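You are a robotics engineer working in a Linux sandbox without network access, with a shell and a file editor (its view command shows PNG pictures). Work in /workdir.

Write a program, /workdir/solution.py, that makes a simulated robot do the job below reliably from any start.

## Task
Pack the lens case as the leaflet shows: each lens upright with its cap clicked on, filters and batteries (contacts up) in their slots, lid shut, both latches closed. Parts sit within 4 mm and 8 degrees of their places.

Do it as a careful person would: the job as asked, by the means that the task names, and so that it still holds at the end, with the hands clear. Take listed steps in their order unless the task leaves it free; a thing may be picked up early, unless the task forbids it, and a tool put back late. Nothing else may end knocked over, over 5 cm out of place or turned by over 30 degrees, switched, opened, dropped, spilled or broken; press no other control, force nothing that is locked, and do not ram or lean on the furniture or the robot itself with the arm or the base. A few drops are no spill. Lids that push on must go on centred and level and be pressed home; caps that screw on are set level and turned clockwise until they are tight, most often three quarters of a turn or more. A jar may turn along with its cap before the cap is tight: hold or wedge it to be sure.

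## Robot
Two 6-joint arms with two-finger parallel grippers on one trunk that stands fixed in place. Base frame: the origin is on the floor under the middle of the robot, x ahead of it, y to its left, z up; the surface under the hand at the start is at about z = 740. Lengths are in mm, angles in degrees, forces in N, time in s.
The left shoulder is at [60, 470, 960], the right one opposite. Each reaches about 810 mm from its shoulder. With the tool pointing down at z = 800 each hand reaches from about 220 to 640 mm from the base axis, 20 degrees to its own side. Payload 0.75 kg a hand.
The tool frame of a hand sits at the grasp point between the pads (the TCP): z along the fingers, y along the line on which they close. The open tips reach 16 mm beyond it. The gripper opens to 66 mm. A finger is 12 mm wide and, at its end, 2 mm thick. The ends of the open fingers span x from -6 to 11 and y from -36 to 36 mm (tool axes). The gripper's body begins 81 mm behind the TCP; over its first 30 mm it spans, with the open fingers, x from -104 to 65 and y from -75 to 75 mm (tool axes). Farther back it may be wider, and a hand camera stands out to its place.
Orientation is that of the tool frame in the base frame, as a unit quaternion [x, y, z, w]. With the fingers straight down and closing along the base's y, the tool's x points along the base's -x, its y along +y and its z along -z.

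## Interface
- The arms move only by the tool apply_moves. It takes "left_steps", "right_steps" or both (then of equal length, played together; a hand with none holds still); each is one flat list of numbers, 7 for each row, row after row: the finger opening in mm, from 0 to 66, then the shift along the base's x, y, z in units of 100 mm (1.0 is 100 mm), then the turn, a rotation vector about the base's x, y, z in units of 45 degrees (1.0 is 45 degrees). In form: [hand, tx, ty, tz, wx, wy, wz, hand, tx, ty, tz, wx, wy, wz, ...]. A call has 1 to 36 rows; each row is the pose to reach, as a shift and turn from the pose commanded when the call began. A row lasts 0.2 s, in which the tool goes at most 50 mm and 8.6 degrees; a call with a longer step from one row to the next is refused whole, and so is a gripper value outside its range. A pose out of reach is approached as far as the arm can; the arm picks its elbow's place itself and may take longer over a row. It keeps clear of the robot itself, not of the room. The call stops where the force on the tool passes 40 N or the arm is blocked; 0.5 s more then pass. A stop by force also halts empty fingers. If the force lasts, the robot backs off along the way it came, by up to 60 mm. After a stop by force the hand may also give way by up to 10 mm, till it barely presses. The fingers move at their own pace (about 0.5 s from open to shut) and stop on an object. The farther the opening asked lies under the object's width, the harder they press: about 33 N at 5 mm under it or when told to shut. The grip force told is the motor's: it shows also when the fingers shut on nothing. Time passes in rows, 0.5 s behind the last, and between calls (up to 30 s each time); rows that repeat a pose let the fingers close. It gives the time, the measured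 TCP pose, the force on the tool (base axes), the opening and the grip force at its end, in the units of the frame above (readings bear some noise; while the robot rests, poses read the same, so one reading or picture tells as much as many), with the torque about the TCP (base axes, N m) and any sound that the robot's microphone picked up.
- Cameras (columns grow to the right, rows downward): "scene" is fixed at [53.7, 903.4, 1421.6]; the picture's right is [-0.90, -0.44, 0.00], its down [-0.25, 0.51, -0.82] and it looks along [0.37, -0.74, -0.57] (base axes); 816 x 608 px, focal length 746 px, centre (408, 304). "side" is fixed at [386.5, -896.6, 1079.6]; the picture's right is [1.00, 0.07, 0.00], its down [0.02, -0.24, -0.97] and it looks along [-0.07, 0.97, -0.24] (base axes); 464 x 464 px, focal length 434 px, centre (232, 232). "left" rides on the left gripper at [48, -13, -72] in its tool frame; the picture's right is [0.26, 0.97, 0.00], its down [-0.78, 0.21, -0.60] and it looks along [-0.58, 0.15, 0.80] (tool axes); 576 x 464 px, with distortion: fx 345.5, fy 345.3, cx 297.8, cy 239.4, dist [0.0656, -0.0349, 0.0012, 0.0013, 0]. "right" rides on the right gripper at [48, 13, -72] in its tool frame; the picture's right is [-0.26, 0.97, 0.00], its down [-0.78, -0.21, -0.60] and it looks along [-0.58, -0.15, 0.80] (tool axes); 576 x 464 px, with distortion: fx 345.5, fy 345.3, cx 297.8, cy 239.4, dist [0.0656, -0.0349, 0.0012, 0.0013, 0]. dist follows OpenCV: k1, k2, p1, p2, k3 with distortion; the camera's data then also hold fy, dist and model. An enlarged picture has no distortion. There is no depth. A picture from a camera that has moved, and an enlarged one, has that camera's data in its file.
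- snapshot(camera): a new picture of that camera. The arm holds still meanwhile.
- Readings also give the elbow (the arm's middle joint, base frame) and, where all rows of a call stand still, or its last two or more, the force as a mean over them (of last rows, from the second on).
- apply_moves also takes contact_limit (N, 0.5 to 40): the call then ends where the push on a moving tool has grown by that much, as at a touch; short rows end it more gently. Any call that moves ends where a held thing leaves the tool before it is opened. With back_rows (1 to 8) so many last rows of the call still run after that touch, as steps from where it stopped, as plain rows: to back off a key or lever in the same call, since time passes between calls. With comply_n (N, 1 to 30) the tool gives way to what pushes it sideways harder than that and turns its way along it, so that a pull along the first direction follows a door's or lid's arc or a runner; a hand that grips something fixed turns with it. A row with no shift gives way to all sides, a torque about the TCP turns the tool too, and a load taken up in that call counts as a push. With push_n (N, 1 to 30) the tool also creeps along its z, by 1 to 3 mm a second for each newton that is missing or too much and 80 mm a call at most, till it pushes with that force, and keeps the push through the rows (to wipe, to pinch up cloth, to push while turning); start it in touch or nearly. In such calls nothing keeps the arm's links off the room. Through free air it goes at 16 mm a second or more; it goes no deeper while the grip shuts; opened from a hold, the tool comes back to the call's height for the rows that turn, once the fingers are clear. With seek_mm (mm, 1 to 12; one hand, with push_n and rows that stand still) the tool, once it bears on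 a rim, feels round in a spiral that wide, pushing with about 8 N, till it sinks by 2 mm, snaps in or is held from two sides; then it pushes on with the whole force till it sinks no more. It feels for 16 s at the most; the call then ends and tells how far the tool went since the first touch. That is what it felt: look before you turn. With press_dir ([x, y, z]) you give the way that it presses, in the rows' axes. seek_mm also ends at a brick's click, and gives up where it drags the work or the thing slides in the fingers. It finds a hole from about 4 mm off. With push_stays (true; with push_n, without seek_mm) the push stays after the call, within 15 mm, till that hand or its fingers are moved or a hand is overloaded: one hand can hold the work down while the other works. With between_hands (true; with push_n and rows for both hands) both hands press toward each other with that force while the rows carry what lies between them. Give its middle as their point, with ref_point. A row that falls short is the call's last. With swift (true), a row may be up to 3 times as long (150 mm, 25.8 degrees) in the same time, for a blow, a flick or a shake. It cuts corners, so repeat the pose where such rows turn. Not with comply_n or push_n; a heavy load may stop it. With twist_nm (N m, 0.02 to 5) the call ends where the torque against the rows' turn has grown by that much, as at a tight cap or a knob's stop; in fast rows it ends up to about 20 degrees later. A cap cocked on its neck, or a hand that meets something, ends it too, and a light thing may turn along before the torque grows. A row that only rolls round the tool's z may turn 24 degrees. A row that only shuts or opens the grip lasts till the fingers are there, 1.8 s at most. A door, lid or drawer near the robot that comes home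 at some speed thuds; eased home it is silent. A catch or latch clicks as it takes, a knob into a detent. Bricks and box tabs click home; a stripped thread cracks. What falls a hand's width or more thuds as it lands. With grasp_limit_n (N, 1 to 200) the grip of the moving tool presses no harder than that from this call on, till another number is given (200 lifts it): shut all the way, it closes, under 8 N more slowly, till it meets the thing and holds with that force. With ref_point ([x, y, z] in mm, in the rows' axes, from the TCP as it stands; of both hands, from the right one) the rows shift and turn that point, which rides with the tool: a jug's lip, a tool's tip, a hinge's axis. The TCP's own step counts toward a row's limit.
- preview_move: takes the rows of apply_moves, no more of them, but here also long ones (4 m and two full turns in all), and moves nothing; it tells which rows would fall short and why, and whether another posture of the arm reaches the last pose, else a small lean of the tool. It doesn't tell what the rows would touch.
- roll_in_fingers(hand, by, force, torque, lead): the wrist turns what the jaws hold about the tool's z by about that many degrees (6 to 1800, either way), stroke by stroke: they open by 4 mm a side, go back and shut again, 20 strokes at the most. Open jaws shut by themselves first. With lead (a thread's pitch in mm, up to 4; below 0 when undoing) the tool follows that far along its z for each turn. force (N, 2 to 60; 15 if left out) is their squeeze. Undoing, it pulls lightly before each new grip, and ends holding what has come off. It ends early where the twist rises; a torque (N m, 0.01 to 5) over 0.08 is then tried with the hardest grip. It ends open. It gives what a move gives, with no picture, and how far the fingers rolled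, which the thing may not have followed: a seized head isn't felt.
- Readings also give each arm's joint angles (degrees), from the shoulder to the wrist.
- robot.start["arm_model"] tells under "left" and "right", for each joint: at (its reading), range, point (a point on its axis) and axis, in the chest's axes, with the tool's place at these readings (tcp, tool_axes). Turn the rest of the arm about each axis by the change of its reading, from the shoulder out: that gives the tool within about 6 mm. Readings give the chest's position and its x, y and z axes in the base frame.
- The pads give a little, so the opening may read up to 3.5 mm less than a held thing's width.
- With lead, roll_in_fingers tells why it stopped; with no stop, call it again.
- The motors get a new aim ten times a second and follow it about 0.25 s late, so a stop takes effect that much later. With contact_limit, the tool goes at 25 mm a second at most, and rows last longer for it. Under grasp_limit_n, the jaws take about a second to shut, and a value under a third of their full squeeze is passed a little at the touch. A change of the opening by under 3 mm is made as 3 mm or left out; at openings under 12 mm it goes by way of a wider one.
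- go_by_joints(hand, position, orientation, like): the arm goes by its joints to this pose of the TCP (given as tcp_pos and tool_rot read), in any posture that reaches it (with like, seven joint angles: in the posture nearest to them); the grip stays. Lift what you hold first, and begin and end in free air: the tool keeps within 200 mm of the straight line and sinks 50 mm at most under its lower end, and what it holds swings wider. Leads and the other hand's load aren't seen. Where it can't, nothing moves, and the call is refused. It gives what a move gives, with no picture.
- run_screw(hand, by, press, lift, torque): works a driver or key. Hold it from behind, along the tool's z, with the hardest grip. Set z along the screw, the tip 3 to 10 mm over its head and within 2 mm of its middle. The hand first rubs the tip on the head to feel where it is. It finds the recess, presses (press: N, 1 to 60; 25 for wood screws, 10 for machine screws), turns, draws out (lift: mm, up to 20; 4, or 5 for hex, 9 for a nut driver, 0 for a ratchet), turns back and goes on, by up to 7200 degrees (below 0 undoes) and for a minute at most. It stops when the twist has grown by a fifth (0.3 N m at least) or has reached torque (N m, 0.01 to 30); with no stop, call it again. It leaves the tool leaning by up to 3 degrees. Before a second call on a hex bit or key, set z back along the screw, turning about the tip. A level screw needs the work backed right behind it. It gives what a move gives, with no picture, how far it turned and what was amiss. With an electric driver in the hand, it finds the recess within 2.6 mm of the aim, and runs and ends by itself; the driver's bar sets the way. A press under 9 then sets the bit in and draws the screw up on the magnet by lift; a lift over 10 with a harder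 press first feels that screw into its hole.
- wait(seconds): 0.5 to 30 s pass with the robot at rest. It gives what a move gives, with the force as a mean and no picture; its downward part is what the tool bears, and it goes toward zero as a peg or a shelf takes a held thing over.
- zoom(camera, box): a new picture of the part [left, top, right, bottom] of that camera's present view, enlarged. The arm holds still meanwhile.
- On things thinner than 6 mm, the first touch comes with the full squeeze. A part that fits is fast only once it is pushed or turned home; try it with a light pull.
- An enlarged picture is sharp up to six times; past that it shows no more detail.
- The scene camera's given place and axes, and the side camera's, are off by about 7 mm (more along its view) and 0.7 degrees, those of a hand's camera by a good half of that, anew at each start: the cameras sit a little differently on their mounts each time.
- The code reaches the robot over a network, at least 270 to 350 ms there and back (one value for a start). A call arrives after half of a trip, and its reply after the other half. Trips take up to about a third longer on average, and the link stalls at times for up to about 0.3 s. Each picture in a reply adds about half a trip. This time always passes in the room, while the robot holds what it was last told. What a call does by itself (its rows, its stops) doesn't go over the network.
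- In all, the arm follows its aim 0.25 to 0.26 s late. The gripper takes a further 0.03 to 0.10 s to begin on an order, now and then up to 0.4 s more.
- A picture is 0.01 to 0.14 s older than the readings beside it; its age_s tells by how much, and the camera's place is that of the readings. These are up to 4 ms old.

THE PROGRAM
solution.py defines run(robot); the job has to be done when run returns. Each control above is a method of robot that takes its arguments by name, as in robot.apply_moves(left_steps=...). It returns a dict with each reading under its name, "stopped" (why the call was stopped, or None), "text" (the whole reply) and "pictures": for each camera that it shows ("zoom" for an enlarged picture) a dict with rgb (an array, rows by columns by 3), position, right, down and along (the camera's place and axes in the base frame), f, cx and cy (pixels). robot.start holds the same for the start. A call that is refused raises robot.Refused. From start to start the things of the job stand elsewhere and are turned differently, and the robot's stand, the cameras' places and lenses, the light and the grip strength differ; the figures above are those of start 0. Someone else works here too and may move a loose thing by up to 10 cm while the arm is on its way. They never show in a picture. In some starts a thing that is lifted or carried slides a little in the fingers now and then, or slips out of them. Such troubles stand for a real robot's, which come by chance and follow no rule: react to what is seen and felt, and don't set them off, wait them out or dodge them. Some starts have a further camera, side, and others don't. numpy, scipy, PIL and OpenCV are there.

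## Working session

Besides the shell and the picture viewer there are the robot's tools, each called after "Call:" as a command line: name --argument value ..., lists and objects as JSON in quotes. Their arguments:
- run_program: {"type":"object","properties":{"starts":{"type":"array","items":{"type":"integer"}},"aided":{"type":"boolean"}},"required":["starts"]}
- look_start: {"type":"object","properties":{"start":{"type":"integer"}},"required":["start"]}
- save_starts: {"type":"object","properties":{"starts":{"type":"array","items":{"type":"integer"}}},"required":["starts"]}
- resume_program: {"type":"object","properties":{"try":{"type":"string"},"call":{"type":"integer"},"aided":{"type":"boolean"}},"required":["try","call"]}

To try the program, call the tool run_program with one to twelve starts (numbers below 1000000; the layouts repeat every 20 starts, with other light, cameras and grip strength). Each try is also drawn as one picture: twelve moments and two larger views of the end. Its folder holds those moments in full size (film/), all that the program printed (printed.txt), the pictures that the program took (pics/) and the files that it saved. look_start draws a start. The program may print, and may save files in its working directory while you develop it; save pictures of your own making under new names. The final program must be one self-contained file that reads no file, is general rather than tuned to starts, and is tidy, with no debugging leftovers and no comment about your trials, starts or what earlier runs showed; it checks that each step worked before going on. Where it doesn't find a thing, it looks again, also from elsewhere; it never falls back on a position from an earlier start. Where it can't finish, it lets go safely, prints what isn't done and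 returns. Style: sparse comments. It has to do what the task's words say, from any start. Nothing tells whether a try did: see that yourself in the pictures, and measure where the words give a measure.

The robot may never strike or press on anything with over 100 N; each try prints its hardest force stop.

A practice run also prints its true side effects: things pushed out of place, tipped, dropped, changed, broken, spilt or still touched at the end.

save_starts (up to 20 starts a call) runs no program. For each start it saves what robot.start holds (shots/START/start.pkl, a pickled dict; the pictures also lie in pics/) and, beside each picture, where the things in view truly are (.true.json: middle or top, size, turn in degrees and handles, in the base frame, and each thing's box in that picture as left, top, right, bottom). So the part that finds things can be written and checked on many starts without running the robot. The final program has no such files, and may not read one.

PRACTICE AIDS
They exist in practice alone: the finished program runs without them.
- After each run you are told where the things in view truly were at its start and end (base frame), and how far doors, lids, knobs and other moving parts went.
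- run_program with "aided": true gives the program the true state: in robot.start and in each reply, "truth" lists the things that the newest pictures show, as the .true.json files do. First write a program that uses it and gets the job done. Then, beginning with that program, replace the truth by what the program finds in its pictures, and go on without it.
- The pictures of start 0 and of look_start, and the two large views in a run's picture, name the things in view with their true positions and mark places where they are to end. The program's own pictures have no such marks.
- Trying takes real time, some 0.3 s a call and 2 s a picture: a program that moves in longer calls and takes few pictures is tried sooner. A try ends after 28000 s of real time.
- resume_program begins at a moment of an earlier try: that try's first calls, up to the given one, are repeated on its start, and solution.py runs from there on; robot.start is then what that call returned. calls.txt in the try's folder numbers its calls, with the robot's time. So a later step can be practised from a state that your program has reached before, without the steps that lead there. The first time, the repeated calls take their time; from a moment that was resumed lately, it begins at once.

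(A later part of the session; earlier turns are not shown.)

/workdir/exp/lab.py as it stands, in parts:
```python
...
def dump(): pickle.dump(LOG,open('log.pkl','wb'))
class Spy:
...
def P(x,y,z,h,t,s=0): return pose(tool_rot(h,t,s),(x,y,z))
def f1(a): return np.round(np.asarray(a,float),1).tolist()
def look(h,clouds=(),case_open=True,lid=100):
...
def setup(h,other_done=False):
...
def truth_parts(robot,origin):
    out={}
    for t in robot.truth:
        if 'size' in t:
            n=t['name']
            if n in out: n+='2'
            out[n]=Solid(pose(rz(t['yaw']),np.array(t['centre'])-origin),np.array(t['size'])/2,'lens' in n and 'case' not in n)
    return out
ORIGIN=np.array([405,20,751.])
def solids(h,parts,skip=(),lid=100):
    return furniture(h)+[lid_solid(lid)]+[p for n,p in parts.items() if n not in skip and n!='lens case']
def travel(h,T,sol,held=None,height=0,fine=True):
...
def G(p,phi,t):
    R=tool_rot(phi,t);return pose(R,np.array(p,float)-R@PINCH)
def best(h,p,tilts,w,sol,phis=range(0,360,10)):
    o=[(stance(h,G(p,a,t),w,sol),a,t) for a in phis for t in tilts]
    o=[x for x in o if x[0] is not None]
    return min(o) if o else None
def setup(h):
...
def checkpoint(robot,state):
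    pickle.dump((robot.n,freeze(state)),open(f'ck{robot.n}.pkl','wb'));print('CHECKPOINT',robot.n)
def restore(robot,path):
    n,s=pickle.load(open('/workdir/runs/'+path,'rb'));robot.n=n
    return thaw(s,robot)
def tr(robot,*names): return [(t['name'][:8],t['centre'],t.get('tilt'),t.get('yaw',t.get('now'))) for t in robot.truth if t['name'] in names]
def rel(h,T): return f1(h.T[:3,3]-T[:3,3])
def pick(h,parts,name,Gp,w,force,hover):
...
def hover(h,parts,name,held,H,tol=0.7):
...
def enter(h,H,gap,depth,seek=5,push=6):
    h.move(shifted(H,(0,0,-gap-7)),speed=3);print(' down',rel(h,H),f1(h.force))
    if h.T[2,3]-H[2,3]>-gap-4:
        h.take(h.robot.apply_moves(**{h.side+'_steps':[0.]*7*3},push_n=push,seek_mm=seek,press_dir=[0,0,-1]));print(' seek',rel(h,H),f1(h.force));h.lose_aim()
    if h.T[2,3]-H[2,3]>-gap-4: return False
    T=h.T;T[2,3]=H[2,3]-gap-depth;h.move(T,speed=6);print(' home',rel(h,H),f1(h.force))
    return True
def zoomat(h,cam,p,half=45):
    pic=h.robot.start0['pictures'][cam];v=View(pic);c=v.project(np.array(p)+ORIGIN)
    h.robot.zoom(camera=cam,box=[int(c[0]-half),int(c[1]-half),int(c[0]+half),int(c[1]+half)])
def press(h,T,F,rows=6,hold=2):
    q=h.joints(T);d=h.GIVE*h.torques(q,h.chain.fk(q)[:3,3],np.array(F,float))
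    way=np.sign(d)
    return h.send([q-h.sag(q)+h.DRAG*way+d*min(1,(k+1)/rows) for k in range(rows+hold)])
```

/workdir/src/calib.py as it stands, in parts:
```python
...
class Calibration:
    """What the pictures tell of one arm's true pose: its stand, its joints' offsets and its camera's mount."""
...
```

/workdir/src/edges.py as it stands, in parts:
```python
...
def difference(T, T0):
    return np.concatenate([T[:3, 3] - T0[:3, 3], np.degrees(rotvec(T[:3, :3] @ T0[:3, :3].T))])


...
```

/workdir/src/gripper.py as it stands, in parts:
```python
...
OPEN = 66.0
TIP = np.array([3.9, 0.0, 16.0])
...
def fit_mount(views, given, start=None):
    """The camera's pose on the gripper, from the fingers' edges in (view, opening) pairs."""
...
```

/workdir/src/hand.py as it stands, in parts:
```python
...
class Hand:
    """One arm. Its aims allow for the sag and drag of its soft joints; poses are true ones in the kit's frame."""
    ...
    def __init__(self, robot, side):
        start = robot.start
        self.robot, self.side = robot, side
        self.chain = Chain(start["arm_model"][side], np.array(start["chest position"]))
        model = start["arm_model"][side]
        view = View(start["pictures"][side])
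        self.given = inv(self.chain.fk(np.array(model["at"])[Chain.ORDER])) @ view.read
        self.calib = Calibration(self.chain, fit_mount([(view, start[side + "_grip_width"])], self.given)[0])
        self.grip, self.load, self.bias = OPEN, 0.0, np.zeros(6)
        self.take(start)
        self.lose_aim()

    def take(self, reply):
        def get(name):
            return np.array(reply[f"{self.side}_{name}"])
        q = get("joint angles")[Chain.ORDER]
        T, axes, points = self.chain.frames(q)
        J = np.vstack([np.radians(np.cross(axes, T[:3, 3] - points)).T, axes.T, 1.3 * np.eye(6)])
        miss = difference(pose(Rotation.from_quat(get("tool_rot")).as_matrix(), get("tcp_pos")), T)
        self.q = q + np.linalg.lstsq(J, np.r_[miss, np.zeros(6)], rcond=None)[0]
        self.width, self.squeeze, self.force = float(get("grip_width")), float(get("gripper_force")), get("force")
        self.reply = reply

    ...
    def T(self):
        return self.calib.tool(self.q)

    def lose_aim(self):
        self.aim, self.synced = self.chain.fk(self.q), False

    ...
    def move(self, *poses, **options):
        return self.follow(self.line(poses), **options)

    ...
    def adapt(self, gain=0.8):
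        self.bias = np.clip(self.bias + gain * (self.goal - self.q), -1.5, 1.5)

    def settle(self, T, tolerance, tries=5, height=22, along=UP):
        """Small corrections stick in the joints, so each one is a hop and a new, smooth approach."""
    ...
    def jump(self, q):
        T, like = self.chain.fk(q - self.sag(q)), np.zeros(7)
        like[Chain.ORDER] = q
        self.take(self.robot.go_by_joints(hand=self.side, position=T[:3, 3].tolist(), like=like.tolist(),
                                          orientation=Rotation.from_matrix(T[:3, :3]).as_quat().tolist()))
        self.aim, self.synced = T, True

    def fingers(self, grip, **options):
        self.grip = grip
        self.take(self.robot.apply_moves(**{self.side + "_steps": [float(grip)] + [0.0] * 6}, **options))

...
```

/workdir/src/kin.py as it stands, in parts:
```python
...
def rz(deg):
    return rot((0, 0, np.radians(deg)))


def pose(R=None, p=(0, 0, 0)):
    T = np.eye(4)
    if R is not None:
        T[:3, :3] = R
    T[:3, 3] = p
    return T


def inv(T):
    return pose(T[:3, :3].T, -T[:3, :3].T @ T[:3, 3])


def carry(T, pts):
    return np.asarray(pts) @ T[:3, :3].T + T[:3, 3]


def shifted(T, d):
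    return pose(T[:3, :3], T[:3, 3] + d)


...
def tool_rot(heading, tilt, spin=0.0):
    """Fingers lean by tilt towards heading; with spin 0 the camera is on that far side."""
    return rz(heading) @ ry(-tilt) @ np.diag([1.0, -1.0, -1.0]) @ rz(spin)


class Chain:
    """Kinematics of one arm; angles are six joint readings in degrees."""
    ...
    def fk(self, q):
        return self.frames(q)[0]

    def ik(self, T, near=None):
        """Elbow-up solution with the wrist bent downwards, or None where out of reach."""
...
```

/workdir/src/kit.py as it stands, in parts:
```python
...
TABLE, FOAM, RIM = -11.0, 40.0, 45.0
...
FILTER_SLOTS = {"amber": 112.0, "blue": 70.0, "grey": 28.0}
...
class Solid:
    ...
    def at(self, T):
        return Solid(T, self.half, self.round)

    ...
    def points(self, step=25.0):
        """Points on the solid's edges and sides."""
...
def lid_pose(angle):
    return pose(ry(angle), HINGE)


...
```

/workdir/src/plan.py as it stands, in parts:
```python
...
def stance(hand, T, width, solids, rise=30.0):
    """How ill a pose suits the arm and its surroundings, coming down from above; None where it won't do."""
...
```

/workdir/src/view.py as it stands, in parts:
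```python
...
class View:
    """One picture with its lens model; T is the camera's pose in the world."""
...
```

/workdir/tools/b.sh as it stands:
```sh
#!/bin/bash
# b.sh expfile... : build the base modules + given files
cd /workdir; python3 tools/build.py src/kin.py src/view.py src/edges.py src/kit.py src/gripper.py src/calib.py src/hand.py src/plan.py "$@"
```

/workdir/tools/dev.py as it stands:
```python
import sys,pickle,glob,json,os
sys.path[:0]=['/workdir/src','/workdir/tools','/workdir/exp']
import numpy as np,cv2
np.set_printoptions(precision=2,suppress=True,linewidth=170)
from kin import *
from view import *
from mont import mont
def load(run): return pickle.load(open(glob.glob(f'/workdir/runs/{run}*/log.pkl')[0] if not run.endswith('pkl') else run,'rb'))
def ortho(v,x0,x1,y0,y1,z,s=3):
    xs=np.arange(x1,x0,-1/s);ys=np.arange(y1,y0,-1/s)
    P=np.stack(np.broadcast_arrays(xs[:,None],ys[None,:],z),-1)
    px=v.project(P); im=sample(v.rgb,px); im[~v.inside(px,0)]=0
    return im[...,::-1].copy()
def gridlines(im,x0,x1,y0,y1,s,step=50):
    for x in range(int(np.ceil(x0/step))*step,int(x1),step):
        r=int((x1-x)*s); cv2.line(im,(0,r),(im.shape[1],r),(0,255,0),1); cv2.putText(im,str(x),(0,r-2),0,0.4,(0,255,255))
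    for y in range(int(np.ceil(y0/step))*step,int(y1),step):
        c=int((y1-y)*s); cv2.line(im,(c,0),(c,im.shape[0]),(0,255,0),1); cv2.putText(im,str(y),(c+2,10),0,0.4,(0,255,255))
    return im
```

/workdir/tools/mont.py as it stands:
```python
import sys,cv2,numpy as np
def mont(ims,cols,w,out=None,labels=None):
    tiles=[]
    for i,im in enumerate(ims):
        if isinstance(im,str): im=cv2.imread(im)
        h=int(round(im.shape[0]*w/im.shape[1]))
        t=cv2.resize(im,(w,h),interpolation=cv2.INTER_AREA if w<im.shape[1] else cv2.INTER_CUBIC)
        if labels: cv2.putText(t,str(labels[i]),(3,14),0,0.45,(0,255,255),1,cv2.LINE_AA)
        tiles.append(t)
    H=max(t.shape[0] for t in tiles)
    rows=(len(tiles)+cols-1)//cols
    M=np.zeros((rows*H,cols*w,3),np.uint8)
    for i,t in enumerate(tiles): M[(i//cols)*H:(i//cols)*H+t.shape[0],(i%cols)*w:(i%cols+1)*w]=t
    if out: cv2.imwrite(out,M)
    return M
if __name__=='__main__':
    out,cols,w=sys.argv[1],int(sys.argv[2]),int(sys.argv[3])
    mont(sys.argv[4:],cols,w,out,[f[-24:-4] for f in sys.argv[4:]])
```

View /workdir/tmp/m.png

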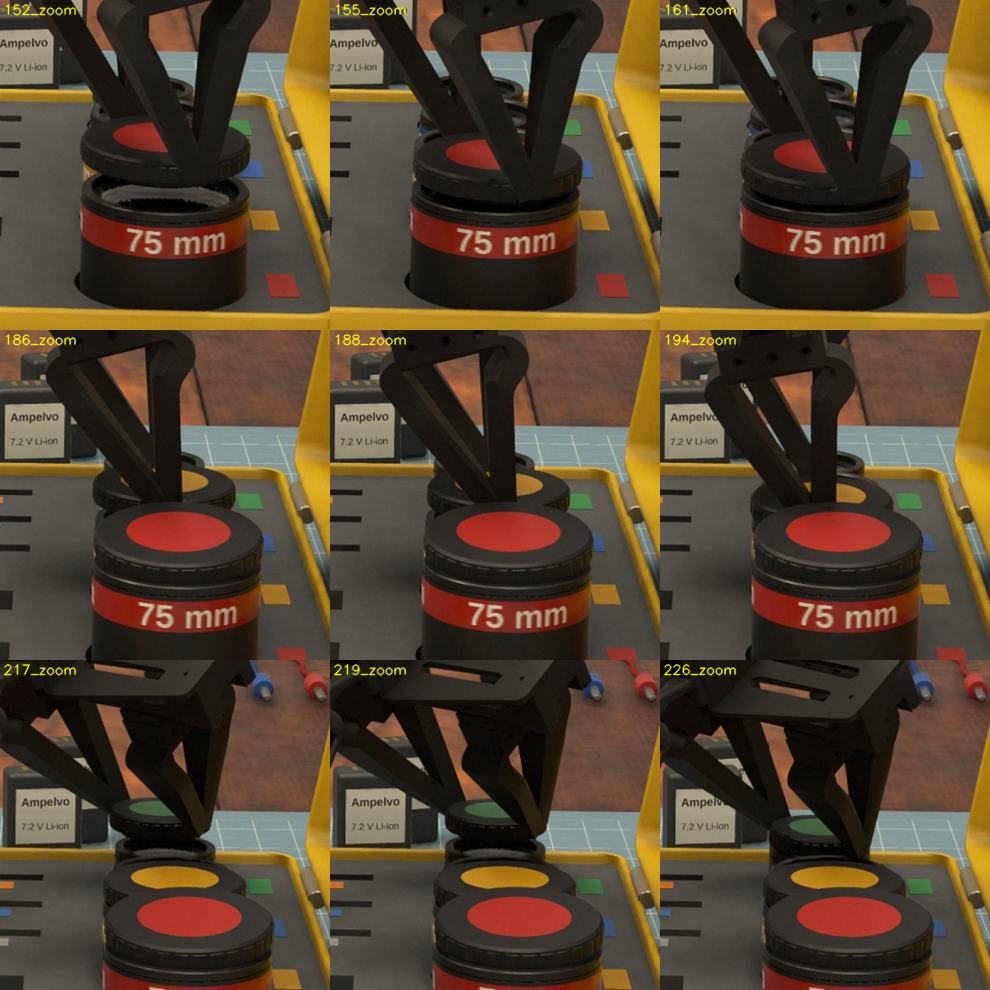

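```bash
cd /workdir
python3 - <<'E'
exec(open('tools/dev.py').read())
from hand import *
st=pickle.load(open('shots/0/start.pkl','rb'))
for side in('left','right'):
    m=st['arm_model'][side];ch=Chain(m,np.array(st['chest position']));v=View(st['pictures'][side])
    A=ch.fk(np.array(m['at'])[Chain.ORDER]);B=pose(Rotation.from_quat(st[side+'_tool_rot']).as_matrix(),st[side+'_tcp_pos'])
    print(side,m['at'],st[side+'_joint angles'],difference(A,B),(inv(A)@v.read)[:3,3],(inv(B)@v.read)[:3,3],ch.upper,ch.fore,ch.hand,ch.crank,ch.shoulder)
    print({k:x for k,x in st['pictures'][side].items() if k!='rgb'})
    given=inv(B)@v.read
    last=None;D=[];F=[]
    for e in load('013' if side=='right' else '012'):
        if e['kind']=='note':continue
        r=e['r']
        if side+'_tcp_pos' in r:
            last=pose(Rotation.from_quat(r[side+'_tool_rot']).as_matrix(),r[side+'_tcp_pos']);F.append(difference(ch.fk(np.array(r[side+'_joint angles'])[Chain.ORDER]),last))
        elif side in r.get('pictures',{}) and last is not None: D.append(difference(View(r['pictures'][side]).read@inv(given),last))
    print(' pic-reading',np.mean(D,0),np.std(D,0));print(' fk-reading',np.mean(F,0),np.std(F,0))
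E
```

```text
left [54.42, 28.7, 0.0, 58.21, 0.02, 94.48, 54.07] [54.4, 28.7, 0.0, 58.2, 0.0, 94.5, 54.1] [ 0.04  0.01 -0.12 -0.03  0.03 -0.01] [ 47.49 -12.8  -71.51] [ 47.42 -12.75 -71.41] 305.86101418781703 300.05436174133513 199.75770323068897 11.213405887607433 [ 60.  470.1 959.9]
{'position': array([ 299.1,   56.8, 1082.9]), 'right': array([-0.25,  0.97,  0.02]), 'down': array([0.79, 0.19, 0.59]), 'along': array([ 0.57,  0.17, -0.81]), 'f': 345.5, 'cx': 297.8, 'cy': 239.4, 'fy': 345.3, 'dist': array([ 0.07, -0.03,  0.  ,  0.  ,  0.  ]), 'model': 'radial', 'age_s': 0.117}
 pic-reading [ 1.16  0.26  0.24  0.17 -0.01 -0.02] [0.37 0.32 0.32 0.07 0.05 0.04]
 fk-reading [ 0.04  0.07 -0.06 -0.   -0.01 -0.03] [0.26 0.22 0.31 0.07 0.07 0.07]
right [49.58, 2.65, 0.0, 82.87, 0.02, 95.65, 49.28] [49.6, 2.6, 0.0, 82.9, 0.0, 95.6, 49.3] [-0.32 -0.03 -0.16  0.04  0.09 -0.04] [ 47.98  13.97 -72.34] [ 48.18  13.93 -72.26] 305.80958127566896 300.05922748684134 199.7394552911367 11.214391715357213 [  60.  -469.9  959.9]
{'position': array([ 251.7, -174.6, 1153.3]), 'right': array([ 0.25,  0.97, -0.02]), 'down': array([ 0.78, -0.19,  0.59]), 'along': array([ 0.57, -0.16, -0.81]), 'f': 345.5, 'cx': 297.8, 'cy': 239.4, 'fy': 345.3, 'dist': array([ 0.07, -0.03,  0.  ,  0.  ,  0.  ]), 'model': 'radial', 'age_s': 0.104}
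 pic-reading [-0.31  1.58  0.02  0.1   0.06  0.13] [0.51 0.99 0.25 0.11 0.07 0.05]
 fk-reading [-0.04  0.08 -0.11  0.   -0.02  0.03] [0.3  0.27 0.37 0.07 0.07 0.07]
```

```bash
cd /workdir; python3 - <<'E'
s=open('src/hand.py').read()
a=s.index('        model = start["arm_model"][side]\n');b=s.index('    def take(')
s=s[:a]+'''        self.grip, self.load, self.bias = OPEN, 0.0, np.zeros(6)
        self.take(robot.wait(seconds=1.0))
        self.lose_aim()
        view = View(robot.snapshot(camera=side)["pictures"][side])
        self.given = inv(self.chain.fk(self.q)) @ view.read
        self.calib = Calibration(self.chain, fit_mount([(view, self.width)], self.given)[0])

'''+s[b:]
open('src/hand.py','w').write(s)
E
cat >> exp/lab.py <<'E'
def regiven(h):
    h.take(h.robot.wait(seconds=1.0));v=View(h.robot.snapshot(camera=h.side)['pictures'][h.side]);h.given=inv(h.chain.fk(h.q))@v.read
def park(h,parts,lid=100):
    travel(h,P(-80,420*(1 if h.side=='left' else -1),260,0,10,180),solids(h,parts,lid=lid),fine=False)
E
cat > exp/e9.py <<'E'
from lab import *
def run(robot):
    robot=Spy(robot)
    try:
        L,R,parts=restore(robot,'013_start0/ck192.pkl')
        regiven(L);regiven(R);R.move(shifted(R.T,(0,0,60)));setup(R)
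        for name,y,tilt in (('portrait lens cap',-27,15),('long lens cap',-101,10)):
            top=8+2*parts[name[:-4]].half[2]+8;sol=solids(R,parts,[name,name[:-4]])
            b=best(R,(28,y,top+4),[tilt],0,sol);T=G((28,y,top+4),b[1],tilt)
            R.fingers(0);travel(R,shifted(T,(0,0,8)),solids(R,parts),height=25);R.adapt(1);R.settle(shifted(T,(0,0,8)),1.2,2)
            R.move(T,speed=3,fine=True);print(name,'touch',rel(R,T),f1(R.force));T=R.T
            for F in (5,10,15,20,25,30):
                press(R,T,(0,0,-F),2,1);print('  press',F,rel(R,T),f1(R.force),tr(robot,name))
                if 'heard' in R.reply['text'] or R.reply['stopped']: break
            press(R,R.T,(0,0,0),2,1);R.move(shifted(R.T,(0,0,40)));print(' truth',tr(robot,name,name[:-4],'lens case'))
        for name,col,tilt in (('amber filter','amber',32),('daylight filter','blue',20),('dense filter','grey',10)):
            p=parts[name];c=p.T[:3,3];sol=solids(R,parts,[name]);y=FILTER_SLOTS[col]
            zp=42
            a=best(R,(c[0],c[1],zp),[tilt],62,sol,(90,));b=best(R,(-50,y,zp+6),[tilt],54,sol,(90,));print(name,a,b)
            if a is None or b is None: continue
            held=pick(R,parts,name,G((c[0],c[1],zp),90,tilt),62,25,20)
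            H=G((-50,y,FOAM+zp-2+6),90,tilt)
            hover(R,parts,name,held,H)
            if not enter(R,H,6,33): return
            look(R)
            R.fingers(56);R.move(shifted(R.T,(0,0,40)));look(R)
            print(' truth',tr(robot,name,'lens case'))
            parts[name]=p.at(pose(rz(90),(-50,y,33)))
        park(R,parts)
        checkpoint(robot,(L,R,parts))
        setup(L)
        for name,y,tilt in (('camera battery',-100,20),('camera battery2',-40,10)):
            p=parts[name];c=p.T[:3,3];sol=solids(L,parts,[name]);yaw=np.degrees(np.arctan2(p.T[1,0],p.T[0,0]))
            zp=44
            a=best(L,(c[0],c[1],zp),[tilt],54,sol,(yaw,yaw+180));b=best(L,(-50,y,zp+8),[tilt],44,sol,(-90,));print(name,a,b)
            if a is None or b is None: continue
            held=pick(L,parts,name,G((c[0],c[1],zp),a[1],tilt),54,25,20)
            H=G((-50,y,FOAM+zp+6),-90,tilt)
            hover(L,parts,name,held,H)
            if not enter(L,H,6,33): return
            look(L)
            L.fingers(46);L.move(shifted(L.T,(0,0,40)));look(L)
            print(' truth',tr(robot,'camera battery','lens case'))
            parts[name]=p.at(pose(rz(90),(-50,y,36)))
        checkpoint(robot,(L,R,parts))
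    finally: dump()
E
tools/b.sh exp/lab.py exp/e9.py
```

```text
(no output)
```

Call:
resume_program --try "013_start0" --call 192 --aided true

```text
start 0: the program crashed; ended at 510 s after 7 calls; force stops 0; side effects: none; picture: runs/014_start0/film.png
truly, at the start (base frame, mm): wide lens middle [431.0, 207.0, 776.0], turned 0.0 degrees; normal lens middle [518.0, 407.0, 779.0], turned 146.0 degrees; portrait lens middle [525.0, 245.0, 782.0], turned -90.0 degrees; long lens middle [284.0, 255.0, 785.0], turned -52.0 degrees; amber filter middle [330.0, -245.0, 778.0], turned -90.0 degrees; daylight filter middle [330.0, -295.0, 778.0], turned -90.0 degrees; dense filter middle [330.0, -195.0, 778.0], turned -90.0 degrees; camera battery middle [379.0, 277.0, 779.0], turned 100.0 degrees; camera battery middle [393.0, 346.0, 779.0], turned 111.0 degrees; wide lens cap middle [341.0, -344.0, 756.0], turned 3.0 degrees; normal lens cap middle [580.0, -304.0, 753.0], turned -13.0 degrees; portrait lens cap middle [477.0, -200.0, 756.0], turned -156.0 degrees; long lens cap middle [430.0, -300.0, 756.0], turned -90.0 degrees; left case latch middle [287.0, 105.0, 780.0], turned to 75.0 degrees (shut 0.0, open 75.0); lens case lid middle [552.0, 20.0, 882.0], turned to 100.0 degrees (shut 0.0, open 100.0); lens case middle [399.0, 20.0, 773.0], turned -90.0 degrees
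truly, at the end (base frame, mm): wide lens middle [432.0, 122.0, 784.0], turned 73.0 degrees; normal lens middle [434.0, 61.0, 787.0], turned 16.0 degrees; portrait lens middle [432.0, -8.0, 790.0], turned -81.0 degrees; long lens middle [434.0, -83.0, 793.0], turned 128.0 degrees; amber filter middle [330.0, -245.0, 778.0], turned -90.0 degrees; daylight filter middle [330.0, -295.0, 778.0], turned -90.0 degrees; dense filter middle [330.0, -195.0, 778.0], turned -90.0 degrees; camera battery middle [379.0, 277.0, 779.0], turned 100.0 degrees; camera battery middle [393.0, 346.0, 779.0], turned 111.0 degrees; wide lens cap middle [432.0, 122.0, 813.0], turned -49.0 degrees; normal lens cap middle [580.0, -304.0, 753.0], turned -13.0 degrees; portrait lens cap middle [431.0, -6.0, 825.0], turned 72.0 degrees; long lens cap middle [434.0, -79.0, 831.0], turned 92.0 degrees; lens case lid middle [552.0, 19.0, 882.0], turned to 100.0 degrees (shut 0.0, open 100.0); lens case middle [399.0, 20.0, 773.0], turned -90.0 degrees; right case latch middle [287.0, -65.0, 780.0], turned to 75.0 degrees (shut 0.0, open 75.0)
truly, parts that move: left case latch turns from 0 (shut) to 75 (open) degrees: 75 at the start, 75 to 75 on the way, 75 at the end; lens case lid turns from 0 (shut) to 100 (open) degrees: 100 at the start, 100 to 100 on the way, 100 at the end; right case latch turns from 0 (shut) to 75 (open) degrees: 75 at the start, 75 to 75 on the way, 75 at the end
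Traceback (most recent call last):
  File "solution.py", line 1013, in run
    regiven(L);regiven(R);R.move(shifted(R.T,(0,0,60)));setup(R)
                                                        ~~~~~^^^
  File "solution.py", line 944, in setup
    h.calib.restart(inv(K))
                    ~~~^^^
  File "solution.py", line 49, in inv
    return pose(T[:3, :3].T, -T[:3, :3].T @ T[:3, 3])
                ~^^^^^^^^
TypeError: 'NoneType' object is not subscriptable
```

```bash
cd /workdir; cat >> exp/lab.py <<'E'
def resetup(h,parts):
    s=1 if h.side=='left' else -1
    h.calib.seen=[];h.calib.cov=h.calib.cov+np.diag(h.calib.SPREAD**2)*0.02
    for T in (P(-30,-s*20,170,-90*s,25),P(-20,s*60,170,-10*s,20),P(-10,s*220,170,0,15)):
        travel(h,T,solids(h,parts),fine=False);look(h,[p.points() for n,p in parts.items() if n!='lens case'])
E
sed -i 's/;setup(R)/;resetup(R,parts)/; s/^        setup(L)/        resetup(L,parts)/' exp/e9.py; tools/b.sh exp/lab.py exp/e9.py
```

```text
(no output)
```

Call:
resume_program --try "013_start0" --call 192 --aided true

```text
start 0: the program ran to its end; ended at 875 s after 153 calls; force stops 0; side effects: none; picture: runs/015_start0/film.png
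truly, at the start (base frame, mm): wide lens middle [431.0, 207.0, 776.0], turned 0.0 degrees; normal lens middle [518.0, 407.0, 779.0], turned 146.0 degrees; portrait lens middle [525.0, 245.0, 782.0], turned -90.0 degrees; long lens middle [284.0, 255.0, 785.0], turned -52.0 degrees; amber filter middle [330.0, -245.0, 778.0], turned -90.0 degrees; daylight filter middle [330.0, -295.0, 778.0], turned -90.0 degrees; dense filter middle [330.0, -195.0, 778.0], turned -90.0 degrees; camera battery middle [379.0, 277.0, 779.0], turned 100.0 degrees; camera battery middle [393.0, 346.0, 779.0], turned 111.0 degrees; wide lens cap middle [341.0, -344.0, 756.0], turned 3.0 degrees; normal lens cap middle [580.0, -304.0, 753.0], turned -13.0 degrees; portrait lens cap middle [477.0, -200.0, 756.0], turned -156.0 degrees; long lens cap middle [430.0, -300.0, 756.0], turned -90.0 degrees; left case latch middle [287.0, 105.0, 780.0], turned to 75.0 degrees (shut 0.0, open 75.0); lens case lid middle [552.0, 20.0, 882.0], turned to 100.0 degrees (shut 0.0, open 100.0); lens case middle [399.0, 20.0, 773.0], turned -90.0 degrees
truly, at the end (base frame, mm): wide lens middle [432.0, 121.0, 784.0], turned 73.0 degrees; normal lens middle [434.0, 61.0, 787.0], turned 16.0 degrees; portrait lens middle [431.0, -8.0, 790.0], turned -81.0 degrees; long lens middle [433.0, -83.0, 793.0], turned 128.0 degrees; amber filter middle [355.0, 131.0, 784.0], turned -89.0 degrees; daylight filter middle [356.0, 90.0, 784.0], turned -90.0 degrees; dense filter middle [356.0, 49.0, 784.0], turned -90.0 degrees; camera battery middle [356.0, -82.0, 787.0], turned -90.0 degrees; camera battery middle [355.0, -21.0, 787.0], turned -89.0 degrees; wide lens cap middle [432.0, 122.0, 813.0],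 turned -49.0 degrees; normal lens cap middle [581.0, -304.0, 752.0], turned -14.0 degrees; portrait lens cap middle [431.0, -8.0, 824.0], turned 68.0 degrees; long lens cap middle [433.0, -79.0, 831.0], turned 92.0 degrees; lens case middle [399.0, 19.0, 773.0], turned -90.0 degrees; right case latch middle [287.0, -65.0, 780.0], turned to 75.0 degrees (shut 0.0, open 75.0); work board middle [425.0, 20.0, 752.0], turned -90.0 degrees
truly, parts that move: left case latch turns from 0 (shut) to 75 (open) degrees: 75 at the start, 75 to 75 on the way, 75 at the end; lens case lid turns from 0 (shut) to 100 (open) degrees: 100 at the start, 100 to 100 on the way, 100 at the end; right case latch turns from 0 (shut) to 75 (open) degrees: 75 at the start, 75 to 75 on the way, 75 at the end
34253563), 90, 10) (np.float64(5.530759984203625), 90, 10)
 pick dense filter True [0.3, 0.2, -0.3] shut 48.9 22.2 [0.2, 0.0, -0.7] [1.3, -0.1, 6.7]
   settle [0.1, -0.2, -1.6] [-0.05  0.05  0.21  0.11 -0.27 -0.14]
 hover 0 True [0.8, -0.4, -1.6] 48.9 [('dense fi', [355.0, 47.0, 821.0], 1, -90.0)] [354.7, 47.3, 820.9]
 down [0.3, 0.5, -15.4] [0.1, 1.2, 1.7]
 home [0.7, 1.0, -38.9] [2.6, 4.3, 5.8]
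 truth [('dense fi', [356.0, 49.0, 784.0], 0, -90.0), ('lens cas', [399.0, 19.0, 773.0], 0, -90.0)]
CHECKPOINT 292
camera battery (np.float64(4.547739177662264), np.float64(100.0), 20) (np.float64(4.729165384252321), -90, 20)
 pick camera battery True [-0.1, -1.4, 1.1] shut 37.3 22.3 [-0.4, -0.7, -0.5] [-0.5, -0.4, 2.5]
   settle [-0.6, 1.6, -1.0] [ 0.04 -0.32  0.75 -0.22 -0.33  0.11]
   settle [-0.4, -0.7, -0.2] [-0.07  0.25 -0.42  0.47  0.33 -0.6 ]
   settle [1.1, 1.1, 0.8] [-0.01 -0.24  0.28 -0.45 -0.16  0.58]
   settle [-2.5, -0.5, -2.9] [ 0.13  0.31 -0.07  0.31  0.17 -0.51]
 hover 3 False [-1.3, -0.4, -2.7] 37.3 [('camera b', [353.0, -82.0, 822.0], 0, -91.0), ('camera b', [393.0, 346.0, 779.0], 0, 111.0)] [353.8, -80.6, 822.2]
 down [0.4, -0.2, -11.1] [0.0, -1.9, 2.1]
 home [0.2, -0.2, -36.3] [0.0, -1.6, 1.1]
 truth [('camera b', [356.0, -82.0, 787.0], 0, -90.0), ('camera b', [393.0, 346.0, 779.0], 0, 111.0), ('lens cas', [399.0, 19.0, 773.0], 0, -90.0)]
camera battery2 (np.float64(4.452203552402419), np.float64(111.00000000000001), 10) (np.float64(4.490744296642044), -90, 10)
 pick camera battery2 False [0.8, -0.2, 1.3] shut 37.3 22.8 [0.9, 0.3, 0.7] [2.3, -2.5, 6.1]
   settle [-0.6, -0.5, 0.8] [ 0.06 -0.16  0.17  0.05 -0.17 -0.01]
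   settle [0.4, -0.5, 1.2] [-0.   -0.09 -0.05 -0.01 -0.06 -0.02]
 hover 1 True [1.7, -0.6, 1.0] 37.3 [('camera b', [356.0, -82.0, 787.0], 0, -90.0), ('camera b', [357.0, -21.0, 826.0], 1, -90.0)] [358.3, -20.2, 825.0]
 down [1.1, -2.3, -5.4] [2.1, -2.0, 9.4]
   !! 340 apply_moves stopped in row 3 (left hand): it sank and bears again, or is held from two sides; the commanded pose is now the measured one the left tool went since the first touch: [-5.1, 4.4, -31.3] | stopped in row 3 (left hand): it sank and bears again, or is held from two sides; the commanded pose is now the measured one
 seek [-4.1, 2.3, -36.8] [-1.8, 1.1, -0.7]
 home [-4.1, 1.9, -36.7] [2.9, -4.4, 0.5]
 truth [('camera b', [356.0, -82.0, 787.0], 0, -90.0), ('camera b', [355.0, -21.0, 787.0], 0, -89.0), ('lens cas', [399.0, 19.0, 773.0], 0, -90.0)]
CHECKPOINT 345
```

```bash
cd /workdir; head -42 runs/015_start0/printed.txt | cut -c1-170 | sed 's/np.float64//g'; cd runs/015_start0/pics; ls *.png | tr '\n' ' '
```

```text
portrait lens cap touch [0.1, 0.7, 3.4] [2.9, 3.3, 9.9]
  press 5 [-0.1, -0.3, 0.1] [-0.5, -0.7, 7.0] [('portrait', [431.0, -5.0, 825.0], 3, 71.0)]
  press 10 [-0.2, -0.9, 0.1] [3.2, 2.2, 12.4] [('portrait', [431.0, -6.0, 825.0], 3, 71.0)]
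  press 15 [-0.5, -1.4, -0.0] [3.3, 1.2, 16.0] [('portrait', [430.0, -6.0, 825.0], 3, 71.0)]
  press 20 [-0.2, -1.7, -0.4] [3.8, 0.5, 21.6] [('portrait', [431.0, -7.0, 825.0], 4, 70.0)]
   !! 214 apply_moves None heard: snap
  press 25 [-0.1, -2.8, -1.8] [2.1, -1.4, 22.7] [('portrait', [431.0, -8.0, 824.0], 1, 68.0)]
 truth [('portrait', [432.0, -8.0, 790.0], 0, -81.0), ('portrait', [432.0, -8.0, 824.0], 0, 68.0), ('lens cas', [399.0, 19.0, 773.0], 0, -90.0)]
long lens cap touch [0.6, -0.2, 2.7] [1.4, 1.0, 6.0]
  press 5 [0.0, -0.1, -0.1] [4.0, 5.3, 9.8] [('long len', [434.0, -79.0, 831.0], 5, 92.0)]
  press 10 [-0.2, -0.4, -0.1] [1.7, -0.5, 11.3] [('long len', [434.0, -79.0, 831.0], 5, 92.0)]
  press 15 [-0.3, -0.7, 0.2] [1.9, 1.4, 15.4] [('long len', [433.0, -79.0, 831.0], 5, 92.0)]
  press 20 [-0.1, -0.8, 0.1] [5.7, 4.2, 22.2] [('long len', [433.0, -79.0, 831.0], 5, 92.0)]
  press 25 [-0.1, -0.9, 0.1] [6.3, 2.2, 27.2] [('long len', [433.0, -79.0, 831.0], 5, 92.0)]
  press 30 [-0.2, -1.1, 0.0] [8.6, 5.7, 29.8] [('long len', [433.0, -79.0, 831.0], 5, 92.0)]
 truth [('long len', [433.0, -83.0, 793.0], 0, 128.0), ('long len', [433.0, -79.0, 831.0], 5, 92.0), ('lens cas', [399.0, 19.0, 773.0], 0, -90.0)]
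amber filter ((5.5302809091813545), 90, 32) ((7.254908632794219), 90, 32)
 pick amber filter True [1.5, 0.7, 1.1] shut 49.7 22.9 [1.0, 0.6, 0.3] [-0.5, 0.3, 2.9]
   settle [3.0, -1.0, 1.5] [-0.23 -0.09 -0.11 -0.2   0.03  0.67]
   settle [-0.6, 0.8, -0.2] [ 0.13  0.    0.06 -0.14 -0.26  0.13]
   settle [0.3, 0.1, -1.0] [-0.03  0.37 -0.62 -0.11  0.53 -0.03]
 hover 2 True [1.2, -0.1, -1.3] 49.7 [('amber fi', [355.0, 131.0, 821.0], 3, -89.0)] [354.0, 131.3, 820.7]
 down [0.7, -0.3, -11.6] [1.8, 1.9, 1.4]
 home [0.6, 0.3, -37.2] [0.5, 0.7, 3.0]
 truth [('amber fi', [355.0, 131.0, 784.0], 0, -89.0), ('lens cas', [399.0, 19.0, 773.0], 0, -90.0)]
daylight filter ((5.129643440762594), 90, 20) ((6.147266591979983), 90, 20)
 pick daylight filter True [0.7, 0.1, 0.3] shut 48.9 22.2 [-0.2, 0.2, -0.1] [-0.3, -0.7, 5.6]
   settle [0.4, 1.5, 1.0] [ 0.06  0.15 -0.45 -0.07  0.03  0.11]
   settle [1.1, -0.6, 0.7] [-0.04 -0.07 -0.03 -0.27  0.06  0.53]
   settle [-0.8, -0.6, -2.6] [ 0.05 -0.06  0.61  0.   -0.52 -0.2 ]
   settle [1.0, -0.6, 1.9] [-0.03 -0.23  0.07 -0.29  0.04  0.39]
 hover 3 False [1.8, -0.7, 1.6] 48.9 [('daylight', [357.0, 89.0, 824.0], 0, -90.0)] [356.3, 89.1, 823.4]
 down [0.2, -0.1, -11.7] [0.5, 1.3, 2.3]
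 home [0.3, 0.2, -37.5] [0.4, 1.8, 0.9]
 truth [('daylight', [356.0, 90.0, 784.0], 0, -90.0), ('lens cas', [399.0, 19.0, 773.0], 0, -90.0)]
dense filter ((4.630856234253563), 90, 10) ((5.530759984203625), 90, 10)
 pick dense filter True [0.3, 0.2, -0.3] shut 48.9 22.2 [0.2, 0.0, -0.7] [1.3, -0.1, 6.7]
   settle [0.1, -0.2, -1.6] [-0.05  0.05  0.21  0.11 -0.27 -0.14]
 hover 0 True [0.8, -0.4, -1.6] 48.9 [('dense fi', [355.0, 47.0, 821.0], 1, -90.0)] [354.7, 47.3, 820.9]
 down [0.3, 0.5, -15.4] [0.1, 1.2, 1.7]
 home [0.7, 1.0, -38.9] [2.6, 4.3, 5.8]
 truth [('dense fi', [356.0, 49.0, 784.0], 0, -90.0), ('lens cas', [399.0, 19.0, 773.0], 0, -90.0)]
233_right.png 235_left.png 237_right.png 241_right.png 245_right.png 247_right.png 276_right.png 281_right.png 284_right.png 289_right.png 292_right.png 295_right.png 298_right.png 302_right.png 306_right.png 311_right.png 314_right.png 317_right.png 320_right.png 327_right.png 330_right.png 332_right.png 335_right.png 338_right.png 342_left.png 345_left.png 347_left.png 350_left.png 354_left.png 359_left.png 364_left.png 367_left.png 370_left.png 375_left.png 381_left.png 385_left.png 388_left.png 393_left.png 396_left.png 
```

```bash
cd /workdir
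cat > exp/e10.py <<'E'
from lab import *
def run(robot):
    robot=Spy(robot)
    try:
        L,R,parts=restore(robot,'015_start0/ck345.pkl')
        park(L,parts)
        name='long lens cap';p=parts[name]=parts[name].at(pose(None,np.array([433,-79,831.])-ORIGIN));top=76
        c=p.T[:3,3];sol=solids(R,parts,[name,'long lens']);tilt=10;zp=4
        a=best(R,c+(0,0,zp),[tilt],66,sol)
        held=pick(R,parts,name,G(c+(0,0,zp),a[1],tilt),66,15,15)
        lens=np.array([433,-83,0.])-ORIGIN*(1,1,0)
        H=G(lens+(2.5,1.5,top+5.5+zp+5),a[1],tilt)
        R.move(shifted(R.T,(0,0,15)));R.settle(H,0.8,3);print('hover',rel(R,H),tr(robot,name,'long lens'))
        R.move(shifted(H,(0,0,-5)),speed=3,fine=True);print('down',rel(R,H),f1(R.force),tr(robot,name,'long lens'))
        R.take(robot.apply_moves(right_steps=[0.]*7*3,push_n=25,seek_mm=4,press_dir=[0,0,-1]));R.lose_aim();print('seek',rel(R,H),f1(R.force),tr(robot,name,'long lens'))
        zoomat(R,'side',(28,-101,top),30)
        R.fingers(66);R.move(shifted(R.T,(0,0,40)));look(R);print(tr(robot,name,'long lens','lens case'))
        R.jump(R.q)
        checkpoint(robot,(L,R,parts))
        zoomat(R,'side',(-110,-85,30),25);zoomat(R,'side',(130,0,225),30);zoomat(R,'scene',(-110,85,30),40);zoomat(R,'scene',(130,0,225),70)
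    finally: dump()
E
tools/b.sh exp/lab.py exp/e10.py
```

```text
(no output)
```

Call:
resume_program --try "015_start0" --call 345 --aided true

```text
start 0: the program ran to its end; ended at 957 s after 26 calls; force stops 0; side effects: none; picture: runs/016_start0/film.png
truly, at the start (base frame, mm): wide lens middle [431.0, 207.0, 776.0], turned 0.0 degrees; normal lens middle [518.0, 407.0, 779.0], turned 146.0 degrees; portrait lens middle [525.0, 245.0, 782.0], turned -90.0 degrees; long lens middle [284.0, 255.0, 785.0], turned -52.0 degrees; amber filter middle [330.0, -245.0, 778.0], turned -90.0 degrees; daylight filter middle [330.0, -295.0, 778.0], turned -90.0 degrees; dense filter middle [330.0, -195.0, 778.0], turned -90.0 degrees; camera battery middle [379.0, 277.0, 779.0], turned 100.0 degrees; camera battery middle [393.0, 346.0, 779.0], turned 111.0 degrees; wide lens cap middle [341.0, -344.0, 756.0], turned 3.0 degrees; normal lens cap middle [580.0, -304.0, 753.0], turned -13.0 degrees; portrait lens cap middle [477.0, -200.0, 756.0], turned -156.0 degrees; long lens cap middle [430.0, -300.0, 756.0], turned -90.0 degrees; left case latch middle [287.0, 105.0, 780.0], turned to 75.0 degrees (shut 0.0, open 75.0); lens case lid middle [552.0, 20.0, 882.0], turned to 100.0 degrees (shut 0.0, open 100.0); lens case middle [399.0, 20.0, 773.0], turned -90.0 degrees
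truly, at the end (base frame, mm): wide lens middle [423.0, 119.0, 784.0], turned 75.0 degrees; normal lens middle [427.0, 58.0, 787.0], turned 18.0 degrees; portrait lens middle [427.0, -10.0, 790.0], turned -79.0 degrees; long lens middle [432.0, -85.0, 793.0], turned 134.0 degrees; amber filter middle [329.0, -245.0, 784.0], turned -89.0 degrees; daylight filter middle [352.0, 125.0, 794.0], turned -49.0 degrees; dense filter middle [356.0, 83.0, 799.0], turned -91.0 degrees; camera battery middle [361.0, -90.0, 819.0], turned -89.0 degrees; camera battery middle [349.0, -6.0, 801.0], turned -6.0 degrees; wide lens cap middle [423.0, 119.0, 813.0], turned -46.0 degrees; normal lens cap middle [581.0, -304.0, 752.0], turned -14.0 degrees; portrait lens cap middle [427.0, -10.0, 824.0], turned 70.0 degrees; long lens cap middle [434.0, -81.0, 831.0], turned 95.0 degrees; lens case lid middle [546.0, 21.0, 882.0], turned to 100.0 degrees (shut 0.0, open 100.0); lens case middle [394.0, 16.0, 773.0], turned -88.0 degrees; work board middle [425.0, 20.0, 752.0], turned -90.0 degrees
truly, parts that move: left case latch turns from 0 (shut) to 75 (open) degrees: 75 at the start, 75 to 75 on the way, 75 at the end; lens case lid turns from 0 (shut) to 100 (open) degrees: 100 at the start, 100 to 100 on the way, 100 at the end; right case latch turns from 0 (shut) to 75 (open) degrees: 75 at the start, 75 to 75 on the way, 75 at the end
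 pick long lens cap True [0.5, -1.1, -2.3] shut 57.5 16.0 [1.1, -1.8, -2.7] [-2.9, -3.0, 2.3]
hover [-0.2, 0.2, 0.7] [('long len', [431.0, -85.0, 793.0], 0, 130.0), ('long len', [433.0, -82.0, 841.0], 6, 94.0)]
down [-0.1, 0.4, -3.9] [1.4, 1.3, 2.0] [('long len', [431.0, -85.0, 793.0], 0, 130.0), ('long len', [433.0, -82.0, 837.0], 6, 94.0)]
   !! 362 apply_moves None the right tool went since the first touch: [0.6, -0.8, -0.5]
seek [2.2, -0.0, -8.5] [-5.4, -4.2, 9.5] [('long len', [432.0, -85.0, 794.0], 2, 133.0), ('long len', [435.0, -82.0, 832.0], 7, 95.0)]
[('long len', [432.0, -85.0, 793.0], 0, 134.0), ('long len', [434.0, -81.0, 831.0], 6, 95.0), ('lens cas', [394.0, 16.0, 773.0], 0, -88.0)]
CHECKPOINT 367
```

```bash
cd /workdir; cd runs/016_start0/pics; python3 /workdir/tools/mont.py /workdir/tmp/m.png 2 520 $(ls *zoom*.png | tail -4)
```

```text
(no output)
```

View /workdir/tmp/m.png

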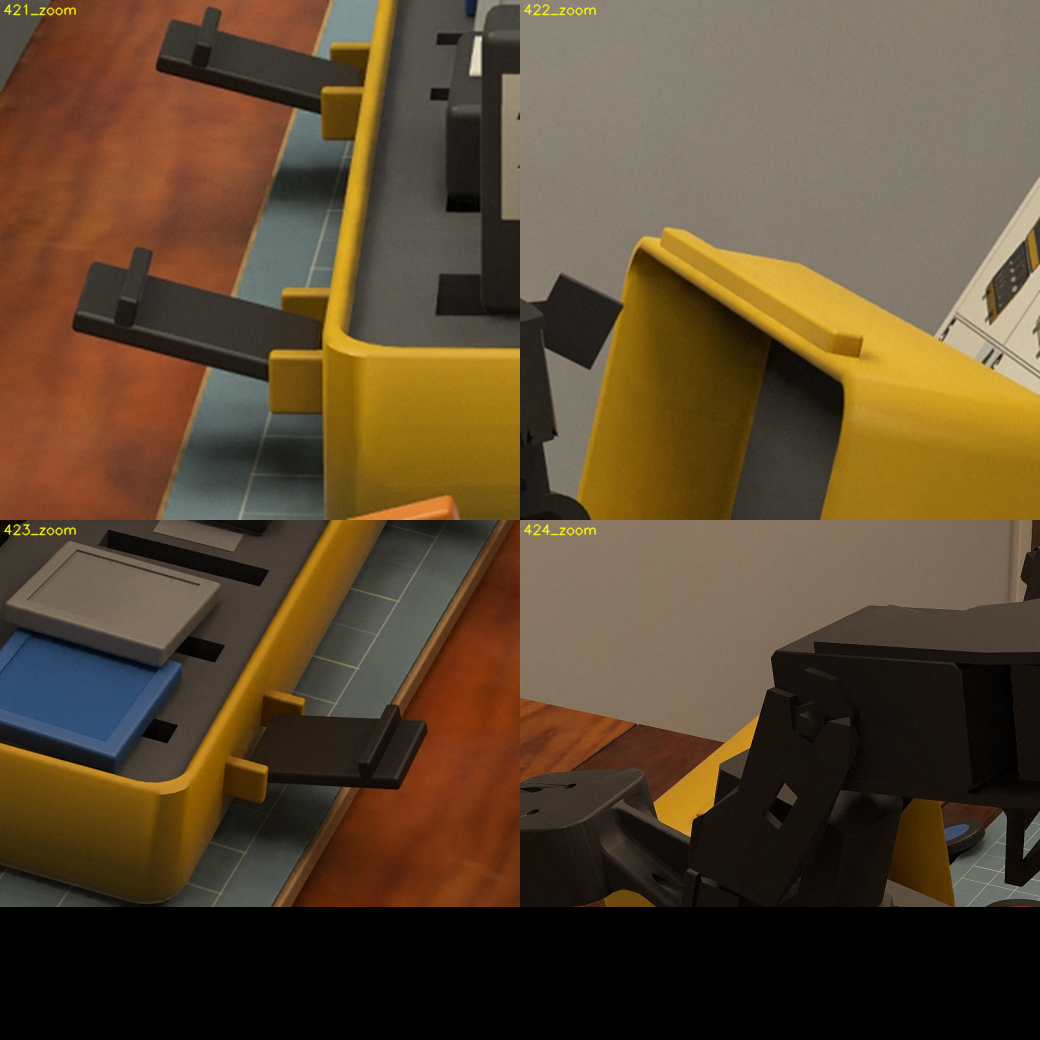

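```bash
cd /workdir; cat > exp/e11.py <<'E'
from lab import *
def lidnow(robot): return [(t['name'][:6],t.get('now',t['centre'])) for t in robot.truth if 'case' in t['name']]
def TIPAT(p,phi,t):
    R=tool_rot(phi,t);return pose(R,np.array(p,float)-R@TIP)
def run(robot):
    robot=Spy(robot)
    try:
        parts=truth_parts(robot,ORIGIN)
        L=Hand(robot,'left');R=Hand(robot,'right')
        R.jump(R.chain.ik(P(330,-420,1050,0,10,180)))
        setup(L)
        L.fingers(0)
        def at(a,out,r=160,y=95): return carry(lid_pose(a),(-r,y,45+out))
        sol=solids(L,parts)
        o=[(stance(L,TIPAT(at(100,14),phi,t),0,sol),phi,t) for phi in range(0,360,15) for t in (-15,-10,0,10,15,25)]
        o=sorted(x for x in o if x[0]);print(o[:6])
        phi,t=180,0
        travel(L,TIPAT(at(100,14),phi,t),sol,height=30);look(L);print(lidnow(robot))
        for a in (97,90,80,70,60,50,40,30,20,10,4,0):
            L.move(TIPAT(at(a,0 if a<75 else 4),phi,t),speed=10);print(a,f1(carry(inv(lid_pose(a))@L.T,TIP)),f1(L.force),lidnow(robot))
            if a in(60,30): L.take(robot.wait(seconds=1));print('  wait',lidnow(robot))
        L.move(shifted(L.T,(0,0,30)));print(lidnow(robot))
        zoomat(R,'side',(-110,-85,45),25)
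        checkpoint(robot,(L,R,parts))
    finally: dump()
E
tools/b.sh exp/lab.py exp/e11.py
```

```text
(no output)
```

Call:
run_program --starts '[0]' --aided true

```text
start 0: the program crashed; ended at 36 s after 15 calls; force stops 0; side effects: none; picture: runs/017_start0/film.png
truly, at the start (base frame, mm): wide lens middle [431.0, 207.0, 776.0], turned 0.0 degrees; normal lens middle [518.0, 407.0, 779.0], turned 146.0 degrees; portrait lens middle [525.0, 245.0, 782.0], turned -90.0 degrees; long lens middle [284.0, 255.0, 785.0], turned -52.0 degrees; amber filter middle [330.0, -245.0, 778.0], turned -90.0 degrees; daylight filter middle [330.0, -295.0, 778.0], turned -90.0 degrees; dense filter middle [330.0, -195.0, 778.0], turned -90.0 degrees; camera battery middle [379.0, 277.0, 779.0], turned 100.0 degrees; camera battery middle [393.0, 346.0, 779.0], turned 111.0 degrees; wide lens cap middle [341.0, -344.0, 756.0], turned 3.0 degrees; normal lens cap middle [580.0, -304.0, 753.0], turned -13.0 degrees; portrait lens cap middle [477.0, -200.0, 756.0], turned -156.0 degrees; long lens cap middle [430.0, -300.0, 756.0], turned -90.0 degrees; left case latch middle [287.0, 105.0, 780.0], turned to 75.0 degrees (shut 0.0, open 75.0); lens case lid middle [552.0, 20.0, 882.0], turned to 100.0 degrees (shut 0.0, open 100.0); lens case middle [399.0, 20.0, 773.0], turned -90.0 degrees
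truly, at the end (base frame, mm): wide lens middle [431.0, 207.0, 776.0], turned 0.0 degrees; normal lens middle [518.0, 407.0, 779.0], turned 146.0 degrees; portrait lens middle [525.0, 245.0, 782.0], turned -90.0 degrees; long lens middle [284.0, 255.0, 785.0], turned -52.0 degrees; amber filter middle [330.0, -245.0, 778.0], turned -90.0 degrees; daylight filter middle [330.0, -295.0, 778.0], turned -90.0 degrees; dense filter middle [330.0, -195.0, 778.0], turned -90.0 degrees; camera battery middle [379.0, 277.0, 779.0], turned 100.0 degrees; camera battery middle [393.0, 346.0, 779.0], turned 111.0 degrees; wide lens cap middle [341.0, -344.0, 756.0], turned 3.0 degrees; normal lens cap middle [580.0, -304.0, 753.0], turned -13.0 degrees; portrait lens cap middle [477.0, -200.0, 756.0], turned -156.0 degrees; long lens cap middle [430.0, -300.0, 756.0], turned -90.0 degrees; left case latch middle [287.0, 105.0, 780.0], turned to 75.0 degrees (shut 0.0, open 75.0); lens case middle [399.0, 20.0, 773.0], turned -90.0 degrees; lens case lid middle [552.0, 20.0, 882.0], turned to 100.0 degrees (shut 0.0, open 100.0)
truly, parts that move: left case latch turns from 0 (shut) to 75 (open) degrees: 75 at the start, 75 to 75 on the way, 75 at the end; lens case lid turns from 0 (shut) to 100 (open) degrees: 100 at the start, 100 to 100 on the way, 100 at the end; right case latch turns from 0 (shut) to 75 (open) degrees: 75 at the start, 75 to 75 on the way, 75 at the end
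[]
Traceback (most recent call last):
  File "solution.py", line 1030, in run
    travel(L,TIPAT(at(100,14),phi,t),sol,height=30);look(L);print(lidnow(robot))
    ~~~~~~^^^^^^^^^^^^^^^^^^^^^^^^^^^^^^^^^^^^^^^^^
  File "solution.py", line 929, in travel
    d=h.descent(T,height,near=h.calib.joints(T));path=np.vstack([route(h,d[0],sol,held),d[1:]])
  File "solution.py", line 721, in descent
    path = self.line([T], self.joints(shifted(T, height * along), near))
                          ~~~~~~~~~~~^^^^^^^^^^^^^^^^^^^^^^^^^^^^^^^^^^
  File "solution.py", line 662, in joints
    raise OutOfReach
<run_path>.OutOfReach
```

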